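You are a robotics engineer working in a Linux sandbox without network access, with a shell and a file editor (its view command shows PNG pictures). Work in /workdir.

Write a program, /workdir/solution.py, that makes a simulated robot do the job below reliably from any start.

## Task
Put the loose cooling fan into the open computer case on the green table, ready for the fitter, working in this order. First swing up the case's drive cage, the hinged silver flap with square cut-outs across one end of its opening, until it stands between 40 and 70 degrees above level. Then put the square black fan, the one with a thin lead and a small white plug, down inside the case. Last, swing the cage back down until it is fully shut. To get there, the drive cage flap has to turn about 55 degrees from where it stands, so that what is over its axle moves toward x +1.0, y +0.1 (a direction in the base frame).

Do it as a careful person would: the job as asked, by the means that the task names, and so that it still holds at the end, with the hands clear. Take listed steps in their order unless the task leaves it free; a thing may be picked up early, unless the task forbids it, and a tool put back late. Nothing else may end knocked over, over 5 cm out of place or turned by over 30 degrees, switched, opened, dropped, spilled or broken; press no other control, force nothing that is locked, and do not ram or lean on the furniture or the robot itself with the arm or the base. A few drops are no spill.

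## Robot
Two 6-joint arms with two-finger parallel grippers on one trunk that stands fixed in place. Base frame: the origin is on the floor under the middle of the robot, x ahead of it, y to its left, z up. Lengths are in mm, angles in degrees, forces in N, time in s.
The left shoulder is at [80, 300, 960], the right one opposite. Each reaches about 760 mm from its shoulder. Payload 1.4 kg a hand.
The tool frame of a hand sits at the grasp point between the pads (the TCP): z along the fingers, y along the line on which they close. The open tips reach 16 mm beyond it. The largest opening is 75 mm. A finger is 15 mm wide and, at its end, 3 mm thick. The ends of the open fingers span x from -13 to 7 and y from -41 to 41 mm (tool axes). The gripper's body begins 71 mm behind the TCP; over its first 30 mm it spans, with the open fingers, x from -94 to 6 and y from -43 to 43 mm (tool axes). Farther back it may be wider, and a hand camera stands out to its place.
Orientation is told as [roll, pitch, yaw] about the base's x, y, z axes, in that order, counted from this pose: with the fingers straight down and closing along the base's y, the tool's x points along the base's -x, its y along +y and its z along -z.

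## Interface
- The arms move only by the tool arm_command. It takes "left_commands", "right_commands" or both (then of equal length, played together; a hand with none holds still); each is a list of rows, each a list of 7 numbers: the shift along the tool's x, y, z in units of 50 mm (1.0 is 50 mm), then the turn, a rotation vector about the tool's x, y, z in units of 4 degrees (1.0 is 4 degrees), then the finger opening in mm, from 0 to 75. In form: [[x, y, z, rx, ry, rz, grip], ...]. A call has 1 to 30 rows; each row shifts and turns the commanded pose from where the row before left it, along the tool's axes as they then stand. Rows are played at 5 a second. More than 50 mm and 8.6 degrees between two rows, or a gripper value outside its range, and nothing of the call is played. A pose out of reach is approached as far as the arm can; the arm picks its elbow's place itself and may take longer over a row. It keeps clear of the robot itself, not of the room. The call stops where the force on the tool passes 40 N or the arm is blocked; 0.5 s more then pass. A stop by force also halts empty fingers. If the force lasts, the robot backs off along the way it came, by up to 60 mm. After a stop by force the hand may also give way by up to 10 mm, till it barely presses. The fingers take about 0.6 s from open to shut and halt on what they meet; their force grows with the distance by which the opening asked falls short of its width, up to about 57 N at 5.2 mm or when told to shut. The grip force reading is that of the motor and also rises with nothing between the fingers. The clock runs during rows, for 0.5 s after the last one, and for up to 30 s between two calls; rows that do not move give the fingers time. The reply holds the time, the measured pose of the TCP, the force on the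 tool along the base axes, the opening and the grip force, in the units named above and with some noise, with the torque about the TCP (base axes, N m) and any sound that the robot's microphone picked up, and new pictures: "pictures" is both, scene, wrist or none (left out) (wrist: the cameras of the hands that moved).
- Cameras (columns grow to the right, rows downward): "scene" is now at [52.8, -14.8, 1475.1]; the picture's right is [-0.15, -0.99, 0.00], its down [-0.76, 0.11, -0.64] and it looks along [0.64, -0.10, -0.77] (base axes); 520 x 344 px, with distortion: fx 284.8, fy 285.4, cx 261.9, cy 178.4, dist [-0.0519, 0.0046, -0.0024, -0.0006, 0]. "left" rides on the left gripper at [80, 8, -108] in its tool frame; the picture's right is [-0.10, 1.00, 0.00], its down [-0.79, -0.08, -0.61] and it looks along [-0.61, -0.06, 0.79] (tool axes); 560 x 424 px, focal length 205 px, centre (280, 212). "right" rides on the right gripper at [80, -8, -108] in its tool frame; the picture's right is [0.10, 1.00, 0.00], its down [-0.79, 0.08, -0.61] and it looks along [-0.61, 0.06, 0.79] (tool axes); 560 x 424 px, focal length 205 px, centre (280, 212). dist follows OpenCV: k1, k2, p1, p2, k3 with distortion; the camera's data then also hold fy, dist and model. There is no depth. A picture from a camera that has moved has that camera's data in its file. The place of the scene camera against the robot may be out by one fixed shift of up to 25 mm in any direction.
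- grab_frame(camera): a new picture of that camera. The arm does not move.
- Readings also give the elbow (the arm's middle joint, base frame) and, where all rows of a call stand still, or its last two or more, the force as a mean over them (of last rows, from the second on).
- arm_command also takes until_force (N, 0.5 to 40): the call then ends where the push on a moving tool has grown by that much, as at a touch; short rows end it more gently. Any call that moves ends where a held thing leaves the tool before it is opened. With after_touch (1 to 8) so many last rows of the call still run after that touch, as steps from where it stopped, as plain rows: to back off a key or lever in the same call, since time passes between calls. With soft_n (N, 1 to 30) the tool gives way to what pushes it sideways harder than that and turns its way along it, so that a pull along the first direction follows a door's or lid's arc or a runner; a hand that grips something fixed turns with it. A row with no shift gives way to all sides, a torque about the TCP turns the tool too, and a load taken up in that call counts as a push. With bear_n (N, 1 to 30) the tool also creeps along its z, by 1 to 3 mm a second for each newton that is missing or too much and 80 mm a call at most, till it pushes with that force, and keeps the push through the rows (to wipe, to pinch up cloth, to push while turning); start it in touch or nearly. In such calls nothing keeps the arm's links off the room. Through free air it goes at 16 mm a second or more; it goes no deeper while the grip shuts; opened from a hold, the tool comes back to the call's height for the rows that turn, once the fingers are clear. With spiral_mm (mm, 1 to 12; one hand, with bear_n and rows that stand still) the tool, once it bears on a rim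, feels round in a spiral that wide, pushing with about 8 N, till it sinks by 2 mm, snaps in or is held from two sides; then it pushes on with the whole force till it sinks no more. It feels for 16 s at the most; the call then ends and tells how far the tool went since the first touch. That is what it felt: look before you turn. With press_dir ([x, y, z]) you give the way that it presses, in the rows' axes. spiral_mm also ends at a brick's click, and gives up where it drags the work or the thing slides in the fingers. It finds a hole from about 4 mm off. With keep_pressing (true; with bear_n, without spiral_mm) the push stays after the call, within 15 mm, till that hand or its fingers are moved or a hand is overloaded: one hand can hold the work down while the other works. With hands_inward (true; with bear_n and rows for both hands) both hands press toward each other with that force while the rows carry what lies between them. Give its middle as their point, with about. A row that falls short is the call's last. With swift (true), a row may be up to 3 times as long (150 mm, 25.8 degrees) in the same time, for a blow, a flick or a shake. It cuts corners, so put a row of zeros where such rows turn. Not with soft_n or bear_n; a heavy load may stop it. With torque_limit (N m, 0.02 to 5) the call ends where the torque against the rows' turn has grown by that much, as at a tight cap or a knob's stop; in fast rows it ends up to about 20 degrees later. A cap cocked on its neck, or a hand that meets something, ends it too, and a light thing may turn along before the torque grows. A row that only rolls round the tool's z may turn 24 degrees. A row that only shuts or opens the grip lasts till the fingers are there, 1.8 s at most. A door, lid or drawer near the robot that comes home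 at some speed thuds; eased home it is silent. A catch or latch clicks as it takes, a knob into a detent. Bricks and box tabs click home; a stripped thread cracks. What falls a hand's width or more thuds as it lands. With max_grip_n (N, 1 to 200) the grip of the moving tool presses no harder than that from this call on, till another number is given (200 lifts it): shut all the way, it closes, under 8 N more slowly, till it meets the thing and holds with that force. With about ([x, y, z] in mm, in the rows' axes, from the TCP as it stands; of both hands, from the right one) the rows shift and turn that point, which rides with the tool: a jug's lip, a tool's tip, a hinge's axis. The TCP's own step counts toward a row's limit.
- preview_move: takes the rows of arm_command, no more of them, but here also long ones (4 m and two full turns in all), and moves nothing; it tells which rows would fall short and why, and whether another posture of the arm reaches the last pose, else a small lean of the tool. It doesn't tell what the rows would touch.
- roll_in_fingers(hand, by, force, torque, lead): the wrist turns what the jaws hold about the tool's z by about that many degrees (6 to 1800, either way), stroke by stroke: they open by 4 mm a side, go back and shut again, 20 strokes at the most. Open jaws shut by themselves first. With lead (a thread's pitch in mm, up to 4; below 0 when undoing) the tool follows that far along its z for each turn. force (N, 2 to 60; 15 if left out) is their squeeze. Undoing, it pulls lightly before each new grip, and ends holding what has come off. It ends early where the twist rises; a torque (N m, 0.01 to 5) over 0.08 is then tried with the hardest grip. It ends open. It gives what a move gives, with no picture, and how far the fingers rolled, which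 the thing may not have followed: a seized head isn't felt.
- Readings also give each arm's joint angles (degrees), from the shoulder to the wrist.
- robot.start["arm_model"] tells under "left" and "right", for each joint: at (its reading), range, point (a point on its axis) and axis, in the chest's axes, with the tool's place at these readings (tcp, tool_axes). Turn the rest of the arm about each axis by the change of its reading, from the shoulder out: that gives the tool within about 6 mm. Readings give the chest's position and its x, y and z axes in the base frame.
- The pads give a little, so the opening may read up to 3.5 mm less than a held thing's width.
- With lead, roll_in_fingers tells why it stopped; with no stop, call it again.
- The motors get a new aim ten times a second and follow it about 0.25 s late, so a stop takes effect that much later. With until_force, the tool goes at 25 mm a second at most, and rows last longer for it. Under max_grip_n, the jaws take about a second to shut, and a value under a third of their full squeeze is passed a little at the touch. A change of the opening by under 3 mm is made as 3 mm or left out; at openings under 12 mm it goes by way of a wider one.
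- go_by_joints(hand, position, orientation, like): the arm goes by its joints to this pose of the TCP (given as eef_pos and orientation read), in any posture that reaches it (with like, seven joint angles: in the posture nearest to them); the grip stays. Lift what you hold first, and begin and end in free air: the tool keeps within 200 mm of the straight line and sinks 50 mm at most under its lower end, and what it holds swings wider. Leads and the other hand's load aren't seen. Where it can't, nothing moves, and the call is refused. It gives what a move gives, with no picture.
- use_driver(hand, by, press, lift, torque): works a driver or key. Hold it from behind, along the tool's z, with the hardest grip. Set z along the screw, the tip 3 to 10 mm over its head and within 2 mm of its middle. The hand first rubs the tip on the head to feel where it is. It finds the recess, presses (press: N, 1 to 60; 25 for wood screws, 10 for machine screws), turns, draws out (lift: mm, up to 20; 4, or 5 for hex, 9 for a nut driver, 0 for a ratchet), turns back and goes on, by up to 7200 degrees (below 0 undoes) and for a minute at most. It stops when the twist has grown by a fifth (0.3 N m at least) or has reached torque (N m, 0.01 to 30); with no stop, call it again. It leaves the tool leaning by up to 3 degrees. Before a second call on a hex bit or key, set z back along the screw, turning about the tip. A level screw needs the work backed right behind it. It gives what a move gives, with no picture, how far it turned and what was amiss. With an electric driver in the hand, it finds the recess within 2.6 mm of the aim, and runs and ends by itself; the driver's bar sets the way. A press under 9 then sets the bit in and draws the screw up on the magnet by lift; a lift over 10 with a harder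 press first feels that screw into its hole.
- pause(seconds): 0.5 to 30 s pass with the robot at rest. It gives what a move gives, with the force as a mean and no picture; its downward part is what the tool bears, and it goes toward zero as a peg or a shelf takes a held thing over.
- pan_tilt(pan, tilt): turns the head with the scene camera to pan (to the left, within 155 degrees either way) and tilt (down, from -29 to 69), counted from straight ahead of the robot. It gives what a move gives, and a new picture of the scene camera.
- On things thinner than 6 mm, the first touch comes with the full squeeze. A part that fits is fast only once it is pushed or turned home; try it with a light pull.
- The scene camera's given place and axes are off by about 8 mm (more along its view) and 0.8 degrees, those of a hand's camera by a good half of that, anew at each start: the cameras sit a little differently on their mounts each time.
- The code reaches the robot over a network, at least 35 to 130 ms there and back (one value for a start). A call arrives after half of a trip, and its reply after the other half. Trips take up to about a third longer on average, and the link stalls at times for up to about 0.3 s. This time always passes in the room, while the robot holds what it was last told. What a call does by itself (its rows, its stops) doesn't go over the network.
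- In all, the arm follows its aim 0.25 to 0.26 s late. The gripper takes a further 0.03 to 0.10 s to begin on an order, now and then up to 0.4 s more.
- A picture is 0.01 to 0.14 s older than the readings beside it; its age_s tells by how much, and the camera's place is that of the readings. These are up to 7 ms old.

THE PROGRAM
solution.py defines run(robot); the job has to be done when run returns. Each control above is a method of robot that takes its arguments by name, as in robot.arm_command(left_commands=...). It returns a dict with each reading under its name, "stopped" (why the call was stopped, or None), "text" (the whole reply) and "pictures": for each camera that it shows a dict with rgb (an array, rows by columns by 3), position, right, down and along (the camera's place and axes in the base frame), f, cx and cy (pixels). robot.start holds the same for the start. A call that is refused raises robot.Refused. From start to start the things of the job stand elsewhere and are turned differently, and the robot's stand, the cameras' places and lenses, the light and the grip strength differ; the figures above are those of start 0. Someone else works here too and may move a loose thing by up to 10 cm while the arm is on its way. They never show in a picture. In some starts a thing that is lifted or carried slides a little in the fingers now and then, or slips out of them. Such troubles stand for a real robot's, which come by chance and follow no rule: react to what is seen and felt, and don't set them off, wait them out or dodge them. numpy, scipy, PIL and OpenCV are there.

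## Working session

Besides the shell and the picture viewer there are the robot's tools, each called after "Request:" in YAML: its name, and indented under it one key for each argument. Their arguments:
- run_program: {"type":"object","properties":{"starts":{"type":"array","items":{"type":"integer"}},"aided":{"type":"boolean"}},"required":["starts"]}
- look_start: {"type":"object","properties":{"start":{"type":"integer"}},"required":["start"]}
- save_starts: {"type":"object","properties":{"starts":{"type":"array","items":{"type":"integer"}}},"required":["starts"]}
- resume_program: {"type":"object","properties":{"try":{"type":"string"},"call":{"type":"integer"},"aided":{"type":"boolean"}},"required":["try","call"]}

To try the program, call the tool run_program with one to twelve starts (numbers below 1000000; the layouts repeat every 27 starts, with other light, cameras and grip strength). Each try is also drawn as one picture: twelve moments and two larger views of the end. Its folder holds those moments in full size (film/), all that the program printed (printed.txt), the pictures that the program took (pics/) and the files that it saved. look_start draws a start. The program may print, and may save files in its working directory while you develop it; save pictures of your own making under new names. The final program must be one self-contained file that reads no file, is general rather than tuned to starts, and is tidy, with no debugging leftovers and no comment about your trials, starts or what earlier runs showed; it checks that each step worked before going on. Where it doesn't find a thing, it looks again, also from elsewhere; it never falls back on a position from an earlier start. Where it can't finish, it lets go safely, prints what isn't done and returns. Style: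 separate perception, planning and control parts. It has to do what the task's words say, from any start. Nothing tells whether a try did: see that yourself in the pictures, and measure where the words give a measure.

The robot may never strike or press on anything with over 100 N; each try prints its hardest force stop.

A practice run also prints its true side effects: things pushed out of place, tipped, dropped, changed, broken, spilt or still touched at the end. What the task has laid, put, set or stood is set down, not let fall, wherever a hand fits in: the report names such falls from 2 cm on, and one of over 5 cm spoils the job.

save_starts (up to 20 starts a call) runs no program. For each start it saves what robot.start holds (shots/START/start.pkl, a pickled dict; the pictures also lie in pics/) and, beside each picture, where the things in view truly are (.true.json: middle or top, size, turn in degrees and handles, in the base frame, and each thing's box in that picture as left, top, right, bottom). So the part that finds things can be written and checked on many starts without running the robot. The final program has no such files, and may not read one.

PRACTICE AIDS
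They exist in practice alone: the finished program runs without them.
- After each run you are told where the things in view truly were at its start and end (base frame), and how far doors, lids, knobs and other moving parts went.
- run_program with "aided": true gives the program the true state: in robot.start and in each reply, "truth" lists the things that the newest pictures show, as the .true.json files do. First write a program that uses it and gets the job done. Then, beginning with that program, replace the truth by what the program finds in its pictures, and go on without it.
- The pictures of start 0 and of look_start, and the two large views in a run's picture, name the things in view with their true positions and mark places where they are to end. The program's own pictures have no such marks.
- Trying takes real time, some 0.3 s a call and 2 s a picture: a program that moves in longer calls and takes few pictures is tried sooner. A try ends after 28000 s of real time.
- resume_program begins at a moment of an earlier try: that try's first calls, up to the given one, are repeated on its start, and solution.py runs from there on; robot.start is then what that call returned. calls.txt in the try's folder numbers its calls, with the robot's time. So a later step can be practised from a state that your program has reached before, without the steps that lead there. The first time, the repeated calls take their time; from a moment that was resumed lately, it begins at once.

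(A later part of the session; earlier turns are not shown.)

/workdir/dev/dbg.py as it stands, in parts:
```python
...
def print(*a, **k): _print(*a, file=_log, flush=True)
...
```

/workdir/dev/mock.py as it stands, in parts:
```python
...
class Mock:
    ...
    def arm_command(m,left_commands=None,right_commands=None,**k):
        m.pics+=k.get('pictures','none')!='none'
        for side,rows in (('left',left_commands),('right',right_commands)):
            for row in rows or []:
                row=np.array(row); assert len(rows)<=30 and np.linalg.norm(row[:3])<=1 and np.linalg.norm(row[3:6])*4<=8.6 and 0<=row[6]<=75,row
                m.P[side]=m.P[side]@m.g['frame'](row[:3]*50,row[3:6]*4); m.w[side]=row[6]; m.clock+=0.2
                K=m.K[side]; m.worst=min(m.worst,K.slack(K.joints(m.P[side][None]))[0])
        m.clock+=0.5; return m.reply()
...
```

View /workdir/dev/a.png

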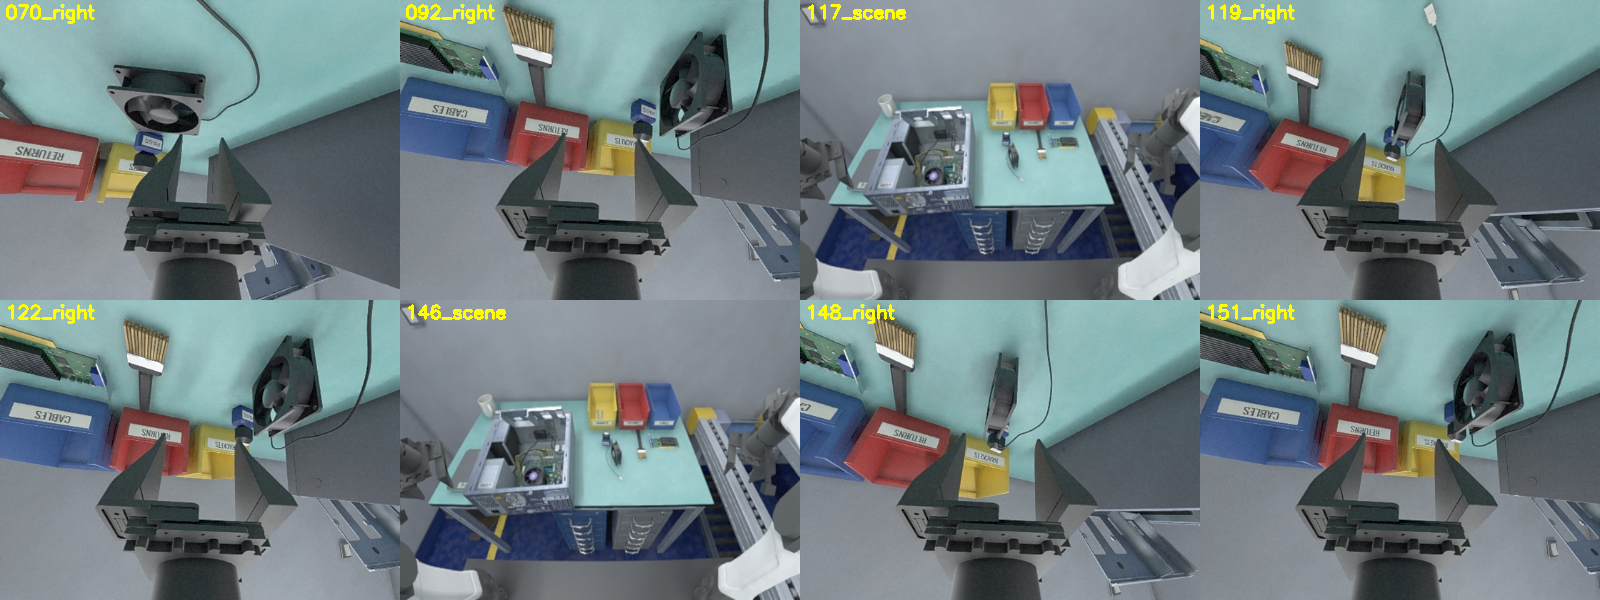

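```bash
cd /workdir; cp solution.py dev/final_063.py; mkdir -p dev/old7; cp dev/p?.py dev/dbg.py dev/old7/; cat dev/b.sh; cat dev/dbg.py | head -120
```

```text
#!/bin/bash
cd /workdir/dev; ./mk.sh p0.py p1.py p2.py p3.py p4.py p5.py p6.py dbg.py p7.py


import pickle
np.set_printoptions(suppress=True, linewidth=200)
def tr(rep): return {t['name']: t for t in rep.get('truth', [])}
def keep(name, x): pickle.dump(x, open(name + '.pkl', 'wb'))
def st(h, tag='', goal=None):
    T = tr(h.reply); g = h.aim if goal is None else goal
    f = T.get('case fan', {})
    print(tag, h.reply['clock'], 'p', h.pose[:3, 3].round(1), 'err', (h.pose[:3, 3] - g[:3, 3]).round(1), rotation_vector(h.pose @ inverse(g)).round(1), 'F', h.reply[h.side + '_force'], 'w', h.opening, h.reply[h.side + '_grip_force'],
          '| fan', f.get('centre'), f.get('yaw'), f.get('tilt'), 'rotor', T.get('fan rotor', {}).get('now'), 'flap', T.get('drive cage flap', {}).get('now'), h.reply['stopped'] or '')
def true_fan(T): f = T['case fan']; return frame((*f['centre'][:2], f['foot_top_z'][1] - 25), (0, 0, f['yaw']))
def true_case(T): f = T['computer case']; return frame((*f['centre'][:2], 780), (0, 0, f['yaw'] + 90))
DEBUG = True
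_log = open("log.txt", "w"); _print = print
def print(*a, **k): _print(*a, file=_log, flush=True)
_views = []
def note_view(h, view):
    _views.append(1); keep('v%02d' % len(_views), dict(pictures={h.side: h.reply['pictures'][h.side]}, pose=view.pose, free=view.free, tool=h.pose, truth=tr(h.reply), opening=h.opening))
def note_scene(reply, view):
    _views.append(1); keep('v%02d' % len(_views), dict(pictures={'scene': reply['pictures']['scene']}, pose=view.pose, free=view.free, truth=tr(reply)))
def ps(P): return f"{P[:3, 3].round(1)}{rotation_vector(P).round(1)}"
def flap_now(h): return tr(h.reply).get('drive cage flap', {}).get('now')
_j = open('joints.txt', 'w')
def note_reply(h):
    a, p = h.arm.joints(np.array([h.aim, h.pose])); _print(int(h.side == 'right'), h.reply['clock'], int(bool(h.reply['stopped'])), h.opening, *a.round(3), *p.round(3), *h.reply[h.side + '_force'], file=_j, flush=True)
    t = h.reply['text']
    for w in ('thud', 'click', 'sound', 'short', 'reach'):
        for line in t.split('\n'):
            if w in line.lower(): print('  TEXT', h.reply['clock'], line[:160])
def fan_truth(h):
    T = tr(h.reply); f = T.get('case fan'); p = T.get('fan plug')
    return (f"true {f['centre']} y{f['yaw']} t{f['tilt']} z{np.array(f['foot_top_z']) - 780}" if f else '') + (f" plug {p['centre']}" if p else '')
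_case = []
def held_truth(job):
    h = job.right; grasp = h.grasp; T = tr(h.reply); f = T.get('case fan'); p = T.get('fan plug'); F = inverse(job.case) @ h.pose @ inverse(grasp)
    if 'computer case' in T: _case[:] = [true_case(T)]
    s = f"fan {carry(F, FAN_MIDDLE).round()} t{np.degrees(np.arccos(F[2, 2])):.0f}"
    if f and _case: s += f" true {carry(inverse(_case[0]), f['centre']).round()} t{f['tilt']} z{np.array(f['foot_top_z']) - 780}"
    if p and _case: s += f" plug {carry(inverse(_case[0]), p['centre']).round()}"
    return s
def note_carry(job, pose, free):
    h = job.right; m = fan_middle(job.case, h.pose, h.grasp)
    if h.reply.get('truth') is not None and m[2] < 125 and in_case(job.case, h.pose, 0):
        h.wait(pictures='wrist'); print('     low', held_truth(job), 'foot est', carry(inverse(job.case) @ h.pose @ inverse(h.grasp), box_corners(FAN_BOX))[:, 2].min().round(), 'F', h.reply['right_force'])
    print('   carry', h.reply['clock'], m.round(), 'err', (h.pose - pose)[:3, 3].round(), 'lag', round(gap(h.pose, h.aim)[0]), 'w', h.opening, '' if free else 'HELD')
```

```bash
cd /workdir; bash dev/b.sh; wc -l solution.py
```

```text
1637 solution.py
```

Request:
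run_program:
  starts: [164]
  aided: true

```text
start 164: the program ran to its end; ended at 352 s after 183 calls; force stops 0; side effects: none; picture: runs/064_start164/film.png
truly, at the start (base frame, mm): drive cage flap middle [613.0, 296.0, 932.0], turned to -0.0 degrees (shut 0.0, open 95.0); case fan middle [564.0, -46.0, 792.0], turned -151.0 degrees; computer case middle [522.0, 309.0, 860.0], turned -85.0 degrees; processor fan rotor middle [453.0, 283.0, 844.0], turned to -0.0 degrees (shut 0.0, open 360.0); card slot cover middle [358.0, 186.0, 841.0], turned -85.0 degrees; low-profile memory module middle [525.0, 289.0, 805.0], turned -85.0 degrees; fan plug middle [470.0, -104.0, 783.0], turned -180.0 degrees; dust brush middle [677.0, -210.0, 786.0], turned -180.0 degrees; graphics card middle [692.0, -342.0, 787.0], turned -180.0 degrees; fan rotor middle [564.0, -46.0, 794.0], turned to -0.0 degrees (shut 0.0, open 360.0); fan lead middle [502.0, -14.0, 781.0]; top grey drawer cabinet drawer middle [528.0, -230.0, 537.0], slid to 0.0 (shut 0.0, open 315.0); pass stamp middle [680.0, -30.0, 815.0], turned -100.0 degrees; top blue drawer cabinet drawer middle [528.0, 110.0, 537.0], slid to 0.0 (shut 0.0, open 315.0)
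truly, at the end (base frame, mm): drive cage flap middle [613.0, 296.0, 932.0], turned to -0.0 degrees (shut 0.0, open 95.0); case fan middle [431.0, 221.0, 839.0], turned -175.0 degrees; computer case middle [522.0, 309.0, 860.0], turned -85.0 degrees; power supply fan rotor middle [347.0, 417.0, 883.0], turned to -0.0 degrees (shut 0.0, open 360.0); processor fan rotor middle [453.0, 283.0, 844.0], turned to 0.0 degrees (shut 0.0, open 360.0); fan lead middle [404.0, 235.0, 854.0]; card slot cover middle [358.0, 186.0, 841.0], turned -85.0 degrees; fan rotor middle [431.0, 219.0, 839.0], turned to 22.5 degrees (shut 0.0, open 360.0); low-profile memory module middle [525.0, 289.0, 805.0], turned -85.0 degrees; kitchen scale middle [530.0, 620.0, 789.0], turned -90.0 degrees; graphics card middle [692.0, -342.0, 787.0], turned -180.0 degrees
truly, parts that move: drive cage flap turns from 0 (shut) to 95 (open) degrees: -0 at the start, -0 to 51.9 on the way, -0 at the end; processor fan rotor turns from 0 (shut) to 360 (open) degrees: -0 at the start, -0 to -0 on the way, 0 at the end; fan rotor turns from 0 (shut) to 360 (open) degrees: -0 at the start, -12 to 22.7 on the way, 22.5 at the end; top grey drawer cabinet drawer slides from 0 (shut) to 315 (open) mm: 0 at the start, 0 to 0 on the way, 0 at the end; top blue drawer cabinet drawer slides from 0 (shut) to 315 (open) mm: 0 at the start, 0 to 0 on the way, 0 at the end; power supply fan rotor turns from 0 (shut) to 360 (open) degrees: 0 at the start, 0 to 0 on the way, -0 at the end; kitchen scale tare button slides from 0 (shut) to 2 (open) mm: -0 at the start, -0 to -0 on the way, -0 at the end
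```

```bash
cd /workdir; cat > solution.py <<'E'
def run(robot):
    s = robot.start
    print(s['text'][:900])
    print([t for t in s.get('truth', []) if t['name'] in ('case fan',)])
    r = robot.arm_command(right_commands=[[0]*6+[0]], pictures='both')
    print(r['right_gripper_width'], [t for t in r.get('truth', []) if t['name'] in ('case fan','fan plug')])
E
```

```text
(no output)
```

Request:
resume_program:
  try: "063_start164"
  call: 82
  aided: true

```text
start 164: the program ran to its end; ended at 173 s after 1 calls; force stops 0; side effects: case fan is still touched; case fan lead is still touched; picture: runs/065_start164/film.png
truly, at the start (base frame, mm): drive cage flap middle [613.0, 296.0, 932.0], turned to -0.0 degrees (shut 0.0, open 95.0); case fan middle [564.0, -46.0, 792.0], turned -151.0 degrees; computer case middle [522.0, 309.0, 860.0], turned -85.0 degrees; processor fan rotor middle [453.0, 283.0, 844.0], turned to -0.0 degrees (shut 0.0, open 360.0); card slot cover middle [358.0, 186.0, 841.0], turned -85.0 degrees; low-profile memory module middle [525.0, 289.0, 805.0], turned -85.0 degrees; fan plug middle [470.0, -104.0, 783.0], turned -180.0 degrees; dust brush middle [677.0, -210.0, 786.0], turned -180.0 degrees; graphics card middle [692.0, -342.0, 787.0], turned -180.0 degrees; fan rotor middle [564.0, -46.0, 794.0], turned to -0.0 degrees (shut 0.0, open 360.0); fan lead middle [502.0, -14.0, 781.0]; top grey drawer cabinet drawer middle [528.0, -230.0, 537.0], slid to 0.0 (shut 0.0, open 315.0); pass stamp middle [680.0, -30.0, 815.0], turned -100.0 degrees; top blue drawer cabinet drawer middle [528.0, 110.0, 537.0], slid to 0.0 (shut 0.0, open 315.0)
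truly, at the end (base frame, mm): drive cage flap middle [637.0, 298.0, 985.0], turned to 56.8 degrees (shut 0.0, open 95.0); case fan middle [562.0, -55.0, 824.0], turned -162.0 degrees; computer case middle [522.0, 309.0, 860.0], turned -85.0 degrees; fan lead middle [529.0, -46.0, 839.0]; pass stamp middle [680.0, -30.0, 815.0], turned -100.0 degrees; power supply fan rotor middle [347.0, 417.0, 883.0], turned to -0.0 degrees (shut 0.0, open 360.0); dust brush middle [677.0, -210.0, 786.0], turned -180.0 degrees; spare slot cover middle [886.0, -9.0, 791.0], turned 177.0 degrees; spare slot cover middle [890.0, 14.0, 791.0], turned -176.0 degrees; parts bin middle [890.0, -10.0, 842.0], turned -90.0 degrees; graphics card middle [692.0, -342.0, 787.0], turned -180.0 degrees; processor fan rotor middle [453.0, 283.0, 844.0], turned to 0.0 degrees (shut 0.0, open 360.0); card slot cover middle [358.0, 186.0, 841.0], turned -85.0 degrees; parts bin middle [890.0, -180.0, 842.0], turned -90.0 degrees; low-profile memory module middle [525.0, 289.0, 805.0], turned -85.0 degrees; top blue drawer cabinet drawer middle [528.0, 110.0, 537.0], slid to 0.0 (shut 0.0, open 315.0)
truly, parts that move: drive cage flap turns from 0 (shut) to 95 (open) degrees: -0 at the start, -0 to 56.8 on the way, 56.8 at the end; processor fan rotor turns from 0 (shut) to 360 (open) degrees: -0 at the start, -0 to -0 on the way, 0 at the end; fan rotor turns from 0 (shut) to 360 (open) degrees: -0 at the start, -15.5 to 57.9 on the way, 57.9 at the end; top grey drawer cabinet drawer slides from 0 (shut) to 315 (open) mm: 0 at the start, 0 to 0 on the way, 0 at the end; top blue drawer cabinet drawer slides from 0 (shut) to 315 (open) mm: 0 at the start, 0 to 0 on the way, 0 at the end; power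 supply fan rotor turns from 0 (shut) to 360 (open) degrees: -0 at the start, -0 to -0 on the way, -0 at the end
clock: 172.2
left_eef_pos: [279.8, 471.9, 1051.8]
left_orientation: [0.2, -20.3, 30.0]
left_force: [-1.4, -0.8, -0.4]
left_ft_torque: [0.04, 0.0, 0.01]
left_gripper_width: 74.9
left_grip_force: 0.1
left_joint angles: [-38.4, -5.5, 0.0, 93.2, 72.1, 87.3, -7.9]
left_elbow: [56.0, 297.1, 1223.2]
right_eef_pos: [591.1, -52.0, 849.6]
right_orientation: [2.6, -34.2, 14.4]
right_force: [13.4, 6.5, -1.7]
right_ft_torque: [0.02, -0.01, -0.02]
right_gripper_width: 24.7
right_grip_force: 16.3
right_joint angles: [25.4, 55.5, 0.0, 56.5, 33.8, 93.6, 9.1]
right_elbow: [274.9, -198.0, 1109.0]
right joints allow a turn about the tool's z of: [110.0, -130.0]
chest position: [0.2, -0.1, 960.1]
chest axes: [[1.0, 0.0, 0.0], [0.0, 1.0, 0.0], [0.0, 0.0, 1.0]]
head pan, tilt: [0.0, 50.0]
[{'name': 'case fan', 'centre': [562.0, -54.0, 824.0], 'size': [80.0, 80.0, 25.0], 'yaw': -162.0, 'tilt': 89, 'foot_top_z': [782.0, 865.0]}]
24.7 [{'name': 'case fan', 'centre': [562.0, -55.0, 824.0], 'size': [80.0, 80.0, 25.0], 'yaw': -162.0, 'tilt': 89, 'foot_top_z': [782.0, 866.0]}]
```

Request:
resume_program:
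  try: "063_start164"
  call: 83
  aided: true

```text
start 164: the program ran to its end; ended at 176 s after 1 calls; force stops 0; side effects: case fan was let fall 4 cm into its place; picture: runs/066_start164/film.png
truly, at the start (base frame, mm): drive cage flap middle [613.0, 296.0, 932.0], turned to -0.0 degrees (shut 0.0, open 95.0); case fan middle [564.0, -46.0, 792.0], turned -151.0 degrees; computer case middle [522.0, 309.0, 860.0], turned -85.0 degrees; processor fan rotor middle [453.0, 283.0, 844.0], turned to -0.0 degrees (shut 0.0, open 360.0); card slot cover middle [358.0, 186.0, 841.0], turned -85.0 degrees; low-profile memory module middle [525.0, 289.0, 805.0], turned -85.0 degrees; fan plug middle [470.0, -104.0, 783.0], turned -180.0 degrees; dust brush middle [677.0, -210.0, 786.0], turned -180.0 degrees; graphics card middle [692.0, -342.0, 787.0], turned -180.0 degrees; fan rotor middle [564.0, -46.0, 794.0], turned to -0.0 degrees (shut 0.0, open 360.0); fan lead middle [502.0, -14.0, 781.0]; top grey drawer cabinet drawer middle [528.0, -230.0, 537.0], slid to 0.0 (shut 0.0, open 315.0); pass stamp middle [680.0, -30.0, 815.0], turned -100.0 degrees; top blue drawer cabinet drawer middle [528.0, 110.0, 537.0], slid to 0.0 (shut 0.0, open 315.0)
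truly, at the end (base frame, mm): drive cage flap middle [637.0, 298.0, 985.0], turned to 56.8 degrees (shut 0.0, open 95.0); case fan middle [576.0, -61.0, 820.0], turned -164.0 degrees; computer case middle [522.0, 309.0, 860.0], turned -85.0 degrees; fan lead middle [536.0, -46.0, 842.0]; pass stamp middle [680.0, -30.0, 815.0], turned -100.0 degrees; power supply fan rotor middle [347.0, 417.0, 883.0], turned to -0.0 degrees (shut 0.0, open 360.0); dust brush middle [677.0, -210.0, 786.0], turned -180.0 degrees; kitchen scale tare button middle [444.0, 565.0, 799.0], slid to -0.0 (shut 0.0, open 2.0); processor fan rotor middle [453.0, 283.0, 844.0], turned to 0.0 degrees (shut 0.0, open 360.0); graphics card middle [692.0, -342.0, 787.0], turned -180.0 degrees; card slot cover middle [358.0, 186.0, 841.0], turned -85.0 degrees; spare slot cover middle [886.0, -9.0, 791.0], turned 177.0 degrees; parts bin middle [890.0, -10.0, 842.0], turned -90.0 degrees; spare slot cover middle [890.0, 14.0, 791.0], turned -176.0 degrees; parts bin middle [890.0, -180.0, 842.0], turned -90.0 degrees; low-profile memory module middle [525.0, 289.0, 805.0], turned -85.0 degrees
truly, parts that move: drive cage flap turns from 0 (shut) to 95 (open) degrees: -0 at the start, -0 to 56.8 on the way, 56.8 at the end; processor fan rotor turns from 0 (shut) to 360 (open) degrees: -0 at the start, -0 to -0 on the way, 0 at the end; fan rotor turns from 0 (shut) to 360 (open) degrees: -0 at the start, -0 to -0 on the way, -0 at the end; top grey drawer cabinet drawer slides from 0 (shut) to 315 (open) mm: 0 at the start, 0 to 0 on the way, 0 at the end; top blue drawer cabinet drawer slides from 0 (shut) to 315 (open) mm: 0 at the start, 0 to 0 on the way, 0 at the end; power supply fan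 rotor turns from 0 (shut) to 360 (open) degrees: -0 at the start, -0 to -0 on the way, -0 at the end; kitchen scale tare button slides from 0 (shut) to 2 (open) mm: -0 at the start, -0 to -0 on the way, -0 at the end
clock: 175.4
left_eef_pos: [279.8, 472.0, 1051.8]
left_orientation: [0.3, -20.3, 30.0]
left_force: [-0.7, -0.2, 0.3]
left_ft_torque: [0.0, 0.01, 0.01]
left_gripper_width: 74.9
left_grip_force: 0.1
left_joint angles: [-38.4, -5.5, 0.0, 93.2, 72.1, 87.3, -7.9]
left_elbow: [56.0, 297.1, 1223.2]
right_eef_pos: [563.7, -79.2, 911.0]
right_orientation: [2.9, -36.2, 14.7]
right_force: [-1.1, -1.0, -0.6]
right_ft_torque: [0.03, -0.01, 0.06]
right_gripper_width: 0.0
right_grip_force: 27.1
right_joint angles: [23.8, 40.9, 0.0, 69.5, 33.5, 92.5, 7.4]
right_elbow: [235.9, -222.0, 1160.0]
right joints allow a turn about the tool's z of: [110.0, -130.0]
chest position: [0.2, -0.1, 960.1]
chest axes: [[1.0, 0.0, 0.0], [0.0, 1.0, 0.0], [0.0, 0.0, 1.0]]
head pan, tilt: [0.0, 50.0]
stopped in row 7 (right hand): the held thing left the tool; the commanded pose is now the measured one
[{'name': 'case fan', 'centre': [576.0, -61.0, 820.0], 'size': [80.0, 80.0, 25.0], 'yaw': -164.0, 'tilt': 90, 'foot_top_z': [780.0, 860.0]}]
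0.0 [{'name': 'case fan', 'centre': [576.0, -61.0, 820.0], 'size': [80.0, 80.0, 25.0], 'yaw': -164.0, 'tilt': 90, 'foot_top_z': [780.0, 860.0]}]
```

Request:
resume_program:
  try: "063_start164"
  call: 107
  aided: true

```text
start 164: the program ran to its end; ended at 267 s after 1 calls; force stops 0; side effects: case fan is still touched; case fan lead is still touched; picture: runs/067_start164/film.png
truly, at the start (base frame, mm): drive cage flap middle [613.0, 296.0, 932.0], turned to -0.0 degrees (shut 0.0, open 95.0); case fan middle [564.0, -46.0, 792.0], turned -151.0 degrees; computer case middle [522.0, 309.0, 860.0], turned -85.0 degrees; processor fan rotor middle [453.0, 283.0, 844.0], turned to -0.0 degrees (shut 0.0, open 360.0); card slot cover middle [358.0, 186.0, 841.0], turned -85.0 degrees; low-profile memory module middle [525.0, 289.0, 805.0], turned -85.0 degrees; fan plug middle [470.0, -104.0, 783.0], turned -180.0 degrees; dust brush middle [677.0, -210.0, 786.0], turned -180.0 degrees; graphics card middle [692.0, -342.0, 787.0], turned -180.0 degrees; fan rotor middle [564.0, -46.0, 794.0], turned to -0.0 degrees (shut 0.0, open 360.0); fan lead middle [502.0, -14.0, 781.0]; top grey drawer cabinet drawer middle [528.0, -230.0, 537.0], slid to 0.0 (shut 0.0, open 315.0); pass stamp middle [680.0, -30.0, 815.0], turned -100.0 degrees; top blue drawer cabinet drawer middle [528.0, 110.0, 537.0], slid to 0.0 (shut 0.0, open 315.0)
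truly, at the end (base frame, mm): drive cage flap middle [637.0, 298.0, 985.0], turned to 56.8 degrees (shut 0.0, open 95.0); case fan middle [530.0, -105.0, 883.0], turned -163.0 degrees; computer case middle [522.0, 309.0, 860.0], turned -85.0 degrees; fan lead middle [504.0, -95.0, 886.0]; pass stamp middle [680.0, -30.0, 815.0], turned -100.0 degrees; power supply fan rotor middle [347.0, 417.0, 883.0], turned to -0.0 degrees (shut 0.0, open 360.0); dust brush middle [677.0, -210.0, 786.0], turned -180.0 degrees; graphics card middle [692.0, -342.0, 787.0], turned -180.0 degrees; kitchen scale tare button middle [444.0, 565.0, 799.0], slid to -0.0 (shut 0.0, open 2.0); processor fan rotor middle [453.0, 283.0, 844.0], turned to 0.0 degrees (shut 0.0, open 360.0); card slot cover middle [358.0, 186.0, 841.0], turned -85.0 degrees; spare slot cover middle [886.0, -9.0, 791.0], turned 177.0 degrees; parts bin middle [890.0, -180.0, 842.0], turned -90.0 degrees; parts bin middle [890.0, -10.0, 842.0], turned -90.0 degrees; spare slot cover middle [890.0, 14.0, 791.0], turned -176.0 degrees; low-profile memory module middle [525.0, 289.0, 805.0], turned -85.0 degrees
truly, parts that move: drive cage flap turns from 0 (shut) to 95 (open) degrees: -0 at the start, -0 to 56.8 on the way, 56.8 at the end; processor fan rotor turns from 0 (shut) to 360 (open) degrees: -0 at the start, -0 to -0 on the way, 0 at the end; fan rotor turns from 0 (shut) to 360 (open) degrees: -0 at the start, -0 to -0 on the way, -0 at the end; top grey drawer cabinet drawer slides from 0 (shut) to 315 (open) mm: 0 at the start, 0 to 0 on the way, 0 at the end; top blue drawer cabinet drawer slides from 0 (shut) to 315 (open) mm: 0 at the start, 0 to 0 on the way, 0 at the end; power supply fan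 rotor turns from 0 (shut) to 360 (open) degrees: -0 at the start, -0 to -0 on the way, -0 at the end; kitchen scale tare button slides from 0 (shut) to 2 (open) mm: -0 at the start, -0 to -0 on the way, -0 at the end
clock: 266.3
left_eef_pos: [279.2, 472.1, 1052.8]
left_orientation: [0.5, -20.8, 29.7]
left_force: [-1.6, -1.1, -0.8]
left_ft_torque: [0.06, 0.0, 0.0]
left_gripper_width: 74.4
left_grip_force: 0.1
left_joint angles: [-38.4, -6.0, 0.0, 93.5, 71.9, 87.5, -8.1]
left_elbow: [54.0, 295.1, 1223.2]
right_eef_pos: [561.4, -101.0, 910.9]
right_orientation: [2.5, -36.4, 14.6]
right_force: [10.8, 3.9, -0.2]
right_ft_torque: [0.02, -0.02, 0.04]
right_gripper_width: 24.7
right_grip_force: 16.2
right_joint angles: [21.7, 38.0, 0.0, 74.3, 31.3, 91.7, 5.7]
right_elbow: [229.9, -232.0, 1168.0]
right joints allow a turn about the tool's z of: [110.0, -120.0]
chest position: [0.2, -0.1, 960.1]
chest axes: [[1.0, 0.0, 0.0], [0.0, 1.0, 0.0], [0.0, 0.0, 1.0]]
head pan, tilt: [0.0, 50.0]
[{'name': 'case fan', 'centre': [531.0, -105.0, 884.0], 'size': [80.0, 80.0, 25.0], 'yaw': -163.0, 'tilt': 89, 'foot_top_z': [843.0, 924.0]}]
24.7 [{'name': 'case fan', 'centre': [530.0, -105.0, 883.0], 'size': [80.0, 80.0, 25.0], 'yaw': -163.0, 'tilt': 89, 'foot_top_z': [843.0, 924.0]}]
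```

```bash
cd /workdir; cp dev/final_063.py solution.py; cmp solution.py runs/063_start164/solution.py && echo same
cat > dev/e70.py <<'E'
import sys,glob,cv2,numpy as np
run=sys.argv[1]; k=int(sys.argv[2])
ims=[]
for d in sorted(glob.glob(f'runs/{run}_start*')):
    f=sorted(glob.glob(d+'/pics/*_left.png'))[k]
    im=cv2.imread(f); im=cv2.resize(im,(480,363))
    im=np.clip(255*(im/255.)**0.65,0,255).astype(np.uint8)
    cv2.putText(im,d[-3:],(5,22),0,0.8,(0,255,255),2); ims.append(im)
while len(ims)%4: ims.append(ims[0]*0)
cv2.imwrite(sys.argv[3],np.vstack([np.hstack(ims[i:i+4]) for i in range(0,len(ims),4)]))
E
python3 dev/e70.py 062 -1 dev/a.png; python3 dev/e70.py 063 -1 dev/b.png
```

```text
same
```

View /workdir/dev/a.png

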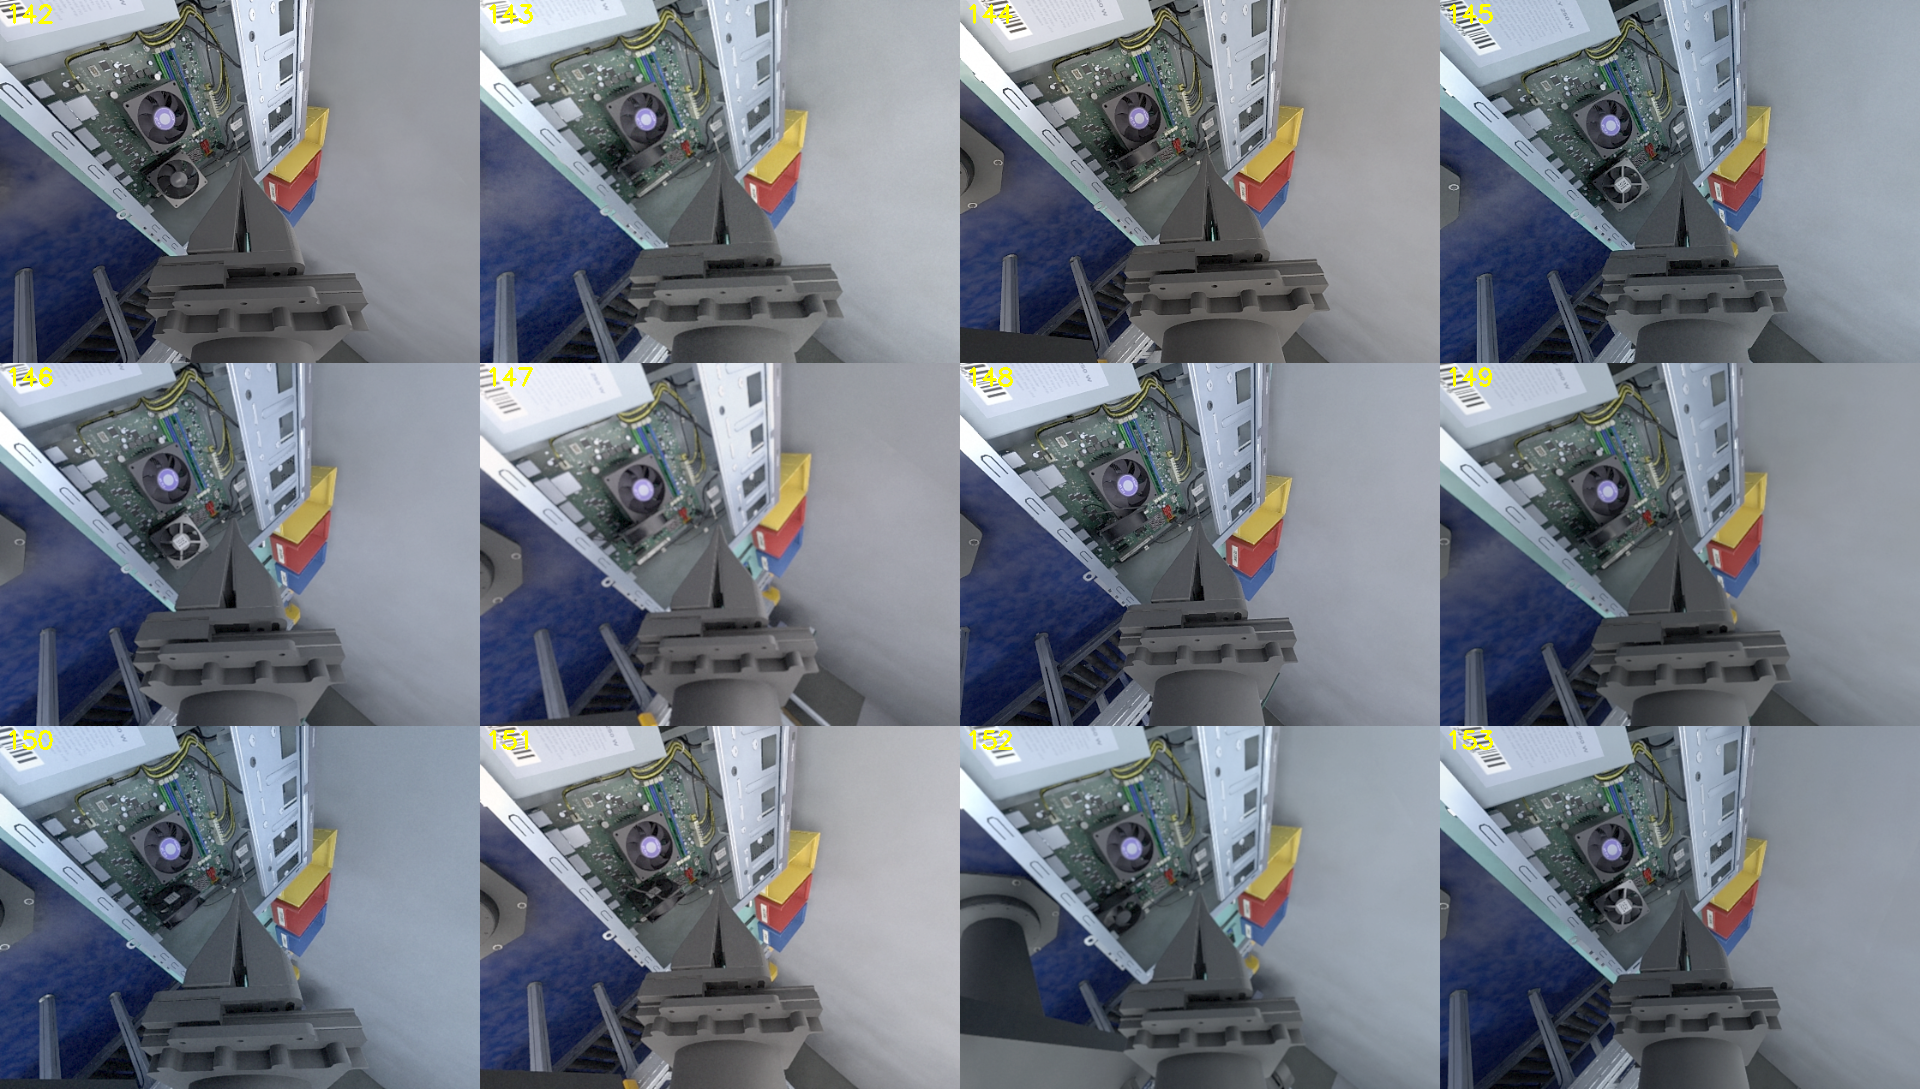

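View /workdir/dev/b.png

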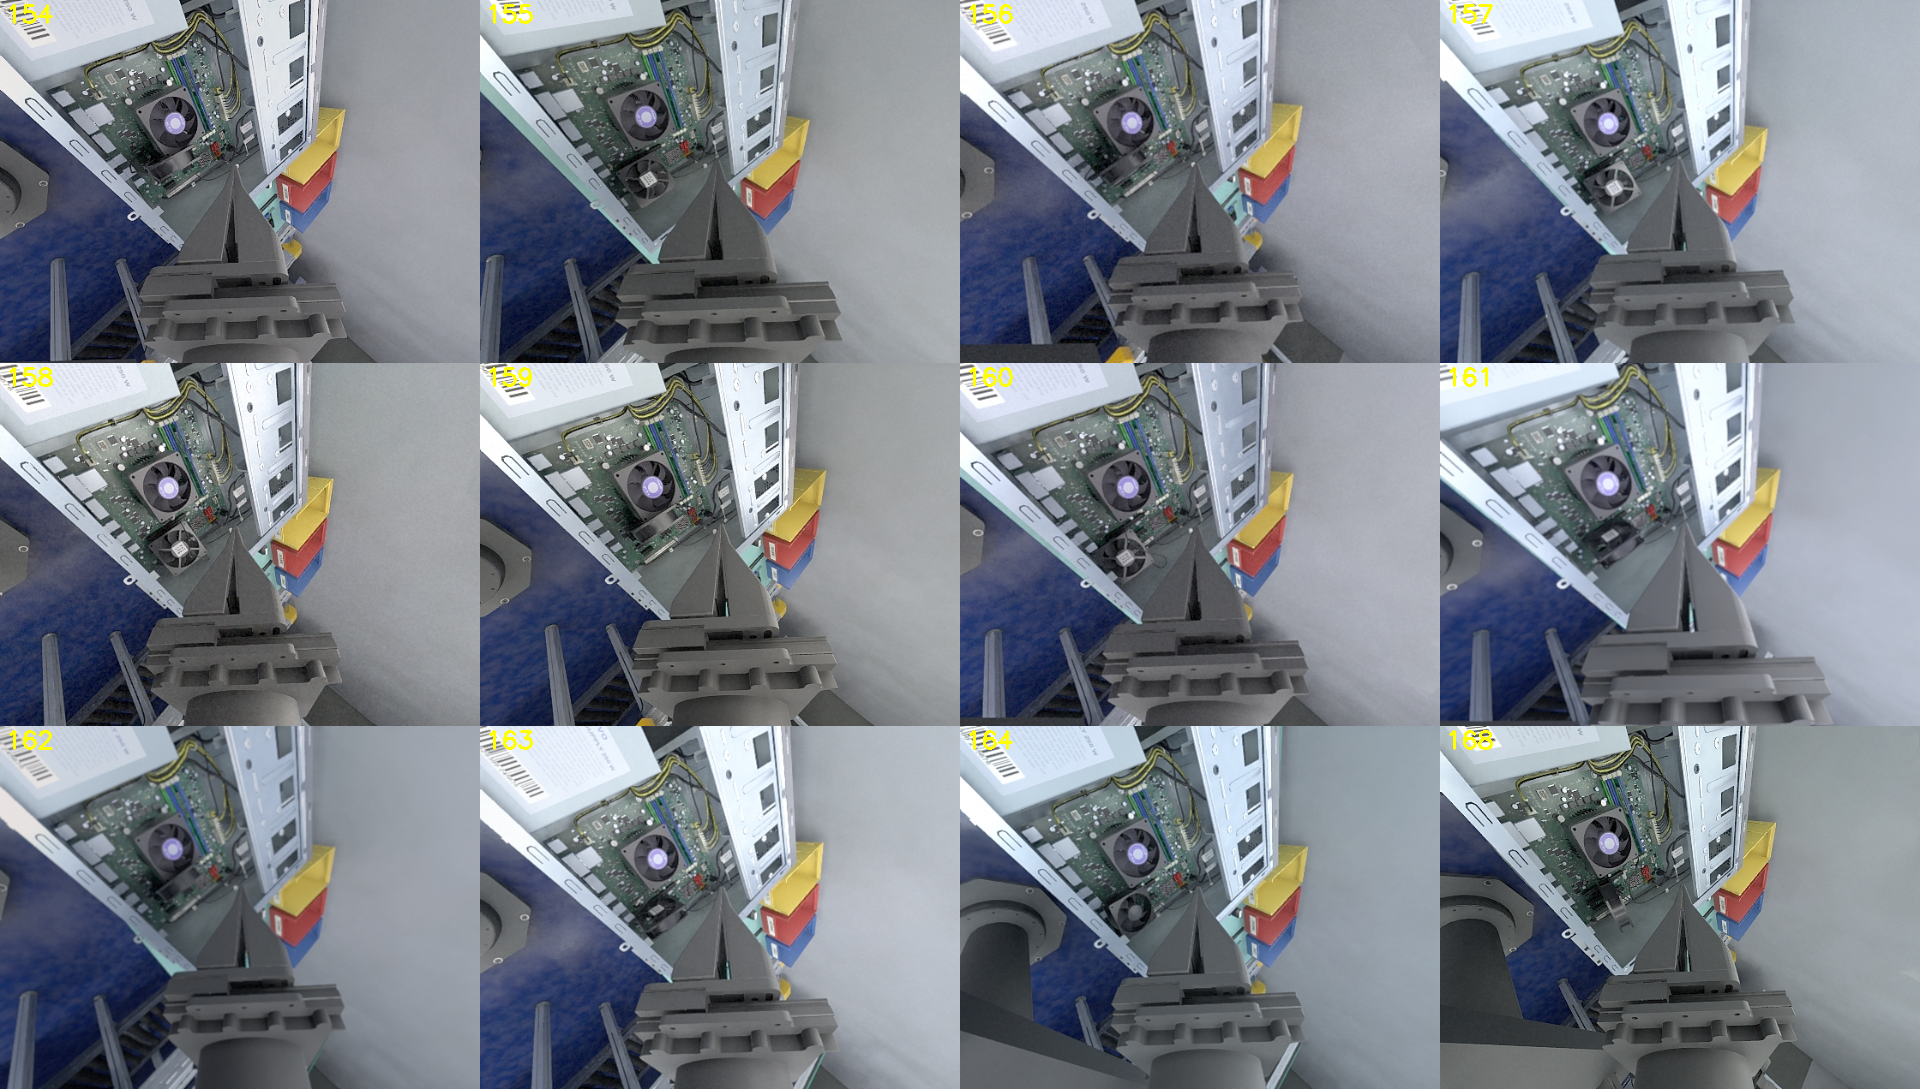

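Request:
run_program:
  starts: [165,166,167]

```text
start 165: the program ran to its end; ended at 402 s after 219 calls; force stops 0; side effects: none; picture: runs/068_start165/film.png
truly, at the start (base frame, mm): drive cage flap middle [775.0, 61.0, 932.0], turned to -0.0 degrees (shut 0.0, open 95.0); case fan middle [597.0, -178.0, 794.0], turned 169.0 degrees; computer case middle [685.0, 82.0, 860.0], turned -90.0 degrees; power supply fan rotor middle [519.0, 204.0, 883.0], turned to 0.0 degrees (shut 0.0, open 360.0); fan plug middle [570.0, -303.0, 782.0], turned 180.0 degrees; fan lead middle [591.0, -209.0, 783.0]; fan rotor middle [596.0, -178.0, 796.0], turned to 0.0 degrees (shut 0.0, open 360.0); kitchen scale middle [630.0, 420.0, 789.0], turned -90.0 degrees; card slot cover middle [512.0, -28.0, 841.0], turned -90.0 degrees; processor fan rotor middle [614.0, 61.0, 844.0], turned to -0.0 degrees (shut 0.0, open 360.0); low-profile memory module middle [687.0, 62.0, 805.0], turned -90.0 degrees; dust brush middle [777.0, -410.0, 786.0], turned -180.0 degrees; pass stamp middle [780.0, -230.0, 815.0], turned -100.0 degrees; top grey drawer cabinet drawer middle [628.0, -430.0, 537.0], slid to 0.0 (shut 0.0, open 315.0)
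truly, at the end (base frame, mm): drive cage flap middle [775.0, 61.0, 932.0], turned to -0.0 degrees (shut 0.0, open 95.0); case fan middle [569.0, -50.0, 834.0], turned -178.0 degrees; computer case middle [685.0, 81.0, 860.0], turned -90.0 degrees; power supply fan rotor middle [519.0, 203.0, 883.0], turned to 0.0 degrees (shut 0.0, open 360.0); kitchen scale middle [630.0, 420.0, 789.0], turned -90.0 degrees
truly, parts that move: drive cage flap turns from 0 (shut) to 95 (open) degrees: -0 at the start, -0 to 58.4 on the way, -0 at the end; power supply fan rotor turns from 0 (shut) to 360 (open) degrees: 0 at the start, 0 to 0 on the way, 0 at the end; fan rotor turns from 0 (shut) to 360 (open) degrees: 0 at the start, 0 to 25.7 on the way, 25.3 at the end; processor fan rotor turns from 0 (shut) to 360 (open) degrees: -0 at the start, -0 to -0 on the way, -0 at the end; top grey drawer cabinet drawer slides from 0 (shut) to 315 (open) mm: 0 at the start, 0 to 0 on the way, 0 at the end; kitchen scale tare button slides from 0 (shut) to 2 (open) mm: -0 at the start, -0 to -0 on the way, -0 at the end; top blue drawer cabinet drawer slides from 0 (shut) to 315 (open) mm: 0 at the start, 0 to 0 on the way, 0 at the end; second blue drawer cabinet drawer slides from 0 (shut) to 315 (open) mm: 0 at the start, 0 to 0 on the way, 0 at the end

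start 166: the program ran to its end; ended at 322 s after 174 calls; force stops 0; side effects: none; picture: runs/068_start166/film.png
truly, at the start (base frame, mm): drive cage flap middle [735.0, 103.0, 932.0], turned to -0.0 degrees (shut 0.0, open 95.0); case fan middle [611.0, -174.0, 794.0], turned 124.0 degrees; computer case middle [645.0, 125.0, 860.0], turned -91.0 degrees; fan plug middle [520.0, -304.0, 782.0], turned 180.0 degrees; power supply fan rotor middle [481.0, 249.0, 883.0], turned to 0.0 degrees (shut 0.0, open 360.0); kitchen scale tare button middle [494.0, 365.0, 799.0], slid to -0.0 (shut 0.0, open 2.0); fan lead middle [593.0, -229.0, 782.0]; fan rotor middle [611.0, -174.0, 796.0], turned to 1.1 degrees (shut 0.0, open 360.0); kitchen scale middle [580.0, 420.0, 789.0], turned -90.0 degrees; card slot cover middle [470.0, 17.0, 841.0], turned -91.0 degrees; processor fan rotor middle [574.0, 105.0, 844.0], turned to -0.0 degrees (shut 0.0, open 360.0); pass stamp middle [730.0, -230.0, 815.0], turned -100.0 degrees; dust brush middle [727.0, -410.0, 786.0], turned -180.0 degrees; low-profile memory module middle [647.0, 105.0, 805.0], turned -91.0 degrees; top grey drawer cabinet drawer middle [578.0, -430.0, 537.0], slid to 0.0 (shut 0.0, open 315.0); graphics card middle [742.0, -542.0, 787.0], turned -180.0 degrees
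truly, at the end (base frame, mm): drive cage flap middle [735.0, 103.0, 932.0], turned to -0.0 degrees (shut 0.0, open 95.0); case fan middle [537.0, 47.0, 838.0], turned -91.0 degrees; computer case middle [645.0, 125.0, 860.0], turned -91.0 degrees; power supply fan rotor middle [481.0, 249.0, 883.0], turned to 0.0 degrees (shut 0.0, open 360.0); kitchen scale middle [580.0, 420.0, 789.0], turned -90.0 degrees; dust brush middle [727.0, -410.0, 786.0], turned -180.0 degrees
truly, parts that move: drive cage flap turns from 0 (shut) to 95 (open) degrees: -0 at the start, -0 to 53.1 on the way, -0 at the end; power supply fan rotor turns from 0 (shut) to 360 (open) degrees: 0 at the start, 0 to 0 on the way, 0 at the end; kitchen scale tare button slides from 0 (shut) to 2 (open) mm: -0 at the start, -0 to -0 on the way, -0 at the end; fan rotor turns from 0 (shut) to 360 (open) degrees: 1.1 at the start, 1.1 to 30.3 on the way, 29.1 at the end; processor fan rotor turns from 0 (shut) to 360 (open) degrees: -0 at the start, -0 to -0 on the way, 0 at the end; top grey drawer cabinet drawer slides from 0 (shut) to 315 (open) mm: 0 at the start, 0 to 0 on the way, 0 at the end; top blue drawer cabinet drawer slides from 0 (shut) to 315 (open) mm: 0 at the start, 0 to 0 on the way, 0 at the end; second blue drawer cabinet drawer slides from 0 (shut) to 315 (open) mm: 0 at the start, 0 to 0 on the way, 0 at the end

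start 167: the program ran to its end; ended at 318 s after 172 calls; force stops 0; side effects: none; picture: runs/068_start167/film.png
truly, at the start (base frame, mm): drive cage flap middle [775.0, 61.0, 932.0], turned to -0.0 degrees (shut 0.0, open 95.0); case fan middle [664.0, -275.0, 792.0], turned -43.0 degrees; computer case middle [685.0, 82.0, 860.0], turned -90.0 degrees; power supply fan rotor middle [519.0, 204.0, 883.0], turned to 0.0 degrees (shut 0.0, open 360.0); kitchen scale tare button middle [544.0, 365.0, 799.0], slid to -0.0 (shut 0.0, open 2.0); fan plug middle [570.0, -303.0, 782.0], turned -180.0 degrees; fan lead middle [577.0, -252.0, 790.0]; kitchen scale middle [630.0, 420.0, 789.0], turned -90.0 degrees; fan rotor middle [664.0, -275.0, 794.0], turned to -0.0 degrees (shut 0.0, open 360.0); card slot cover middle [512.0, -28.0, 841.0], turned -90.0 degrees; processor fan rotor middle [614.0, 61.0, 844.0], turned to -0.0 degrees (shut 0.0, open 360.0); low-profile memory module middle [687.0, 62.0, 805.0], turned -90.0 degrees; dust brush middle [777.0, -410.0, 786.0], turned -180.0 degrees; pass stamp middle [780.0, -230.0, 815.0], turned -100.0 degrees; top grey drawer cabinet drawer middle [628.0, -430.0, 537.0], slid to 0.0 (shut 0.0, open 315.0)
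truly, at the end (base frame, mm): drive cage flap middle [775.0, 61.0, 932.0], turned to -0.0 degrees (shut 0.0, open 95.0); case fan middle [566.0, -23.0, 843.0], turned 86.0 degrees; computer case middle [685.0, 82.0, 860.0], turned -90.0 degrees; kitchen scale tare button middle [544.0, 365.0, 799.0], slid to -0.0 (shut 0.0, open 2.0); power supply fan rotor middle [519.0, 204.0, 883.0], turned to 0.0 degrees (shut 0.0, open 360.0); kitchen scale middle [630.0, 420.0, 789.0], turned -90.0 degrees
truly, parts that move: drive cage flap turns from 0 (shut) to 95 (open) degrees: -0 at the start, -0 to 53.1 on the way, -0 at the end; power supply fan rotor turns from 0 (shut) to 360 (open) degrees: 0 at the start, 0 to 0 on the way, 0 at the end; kitchen scale tare button slides from 0 (shut) to 2 (open) mm: -0 at the start, -0 to -0 on the way, -0 at the end; fan rotor turns from 0 (shut) to 360 (open) degrees: -0 at the start, -20.6 to -0 on the way, -20.6 at the end; processor fan rotor turns from 0 (shut) to 360 (open) degrees: -0 at the start, -0 to -0 on the way, 0 at the end; top grey drawer cabinet drawer slides from 0 (shut) to 315 (open) mm: 0 at the start, 0 to 0 on the way, 0 at the end; top blue drawer cabinet drawer slides from 0 (shut) to 315 (open) mm: 0 at the start, 0 to 0 on the way, 0 at the end; second blue drawer cabinet drawer slides from 0 (shut) to 315 (open) mm: 0 at the start, 0 to 0 on the way, 0 at the end
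```

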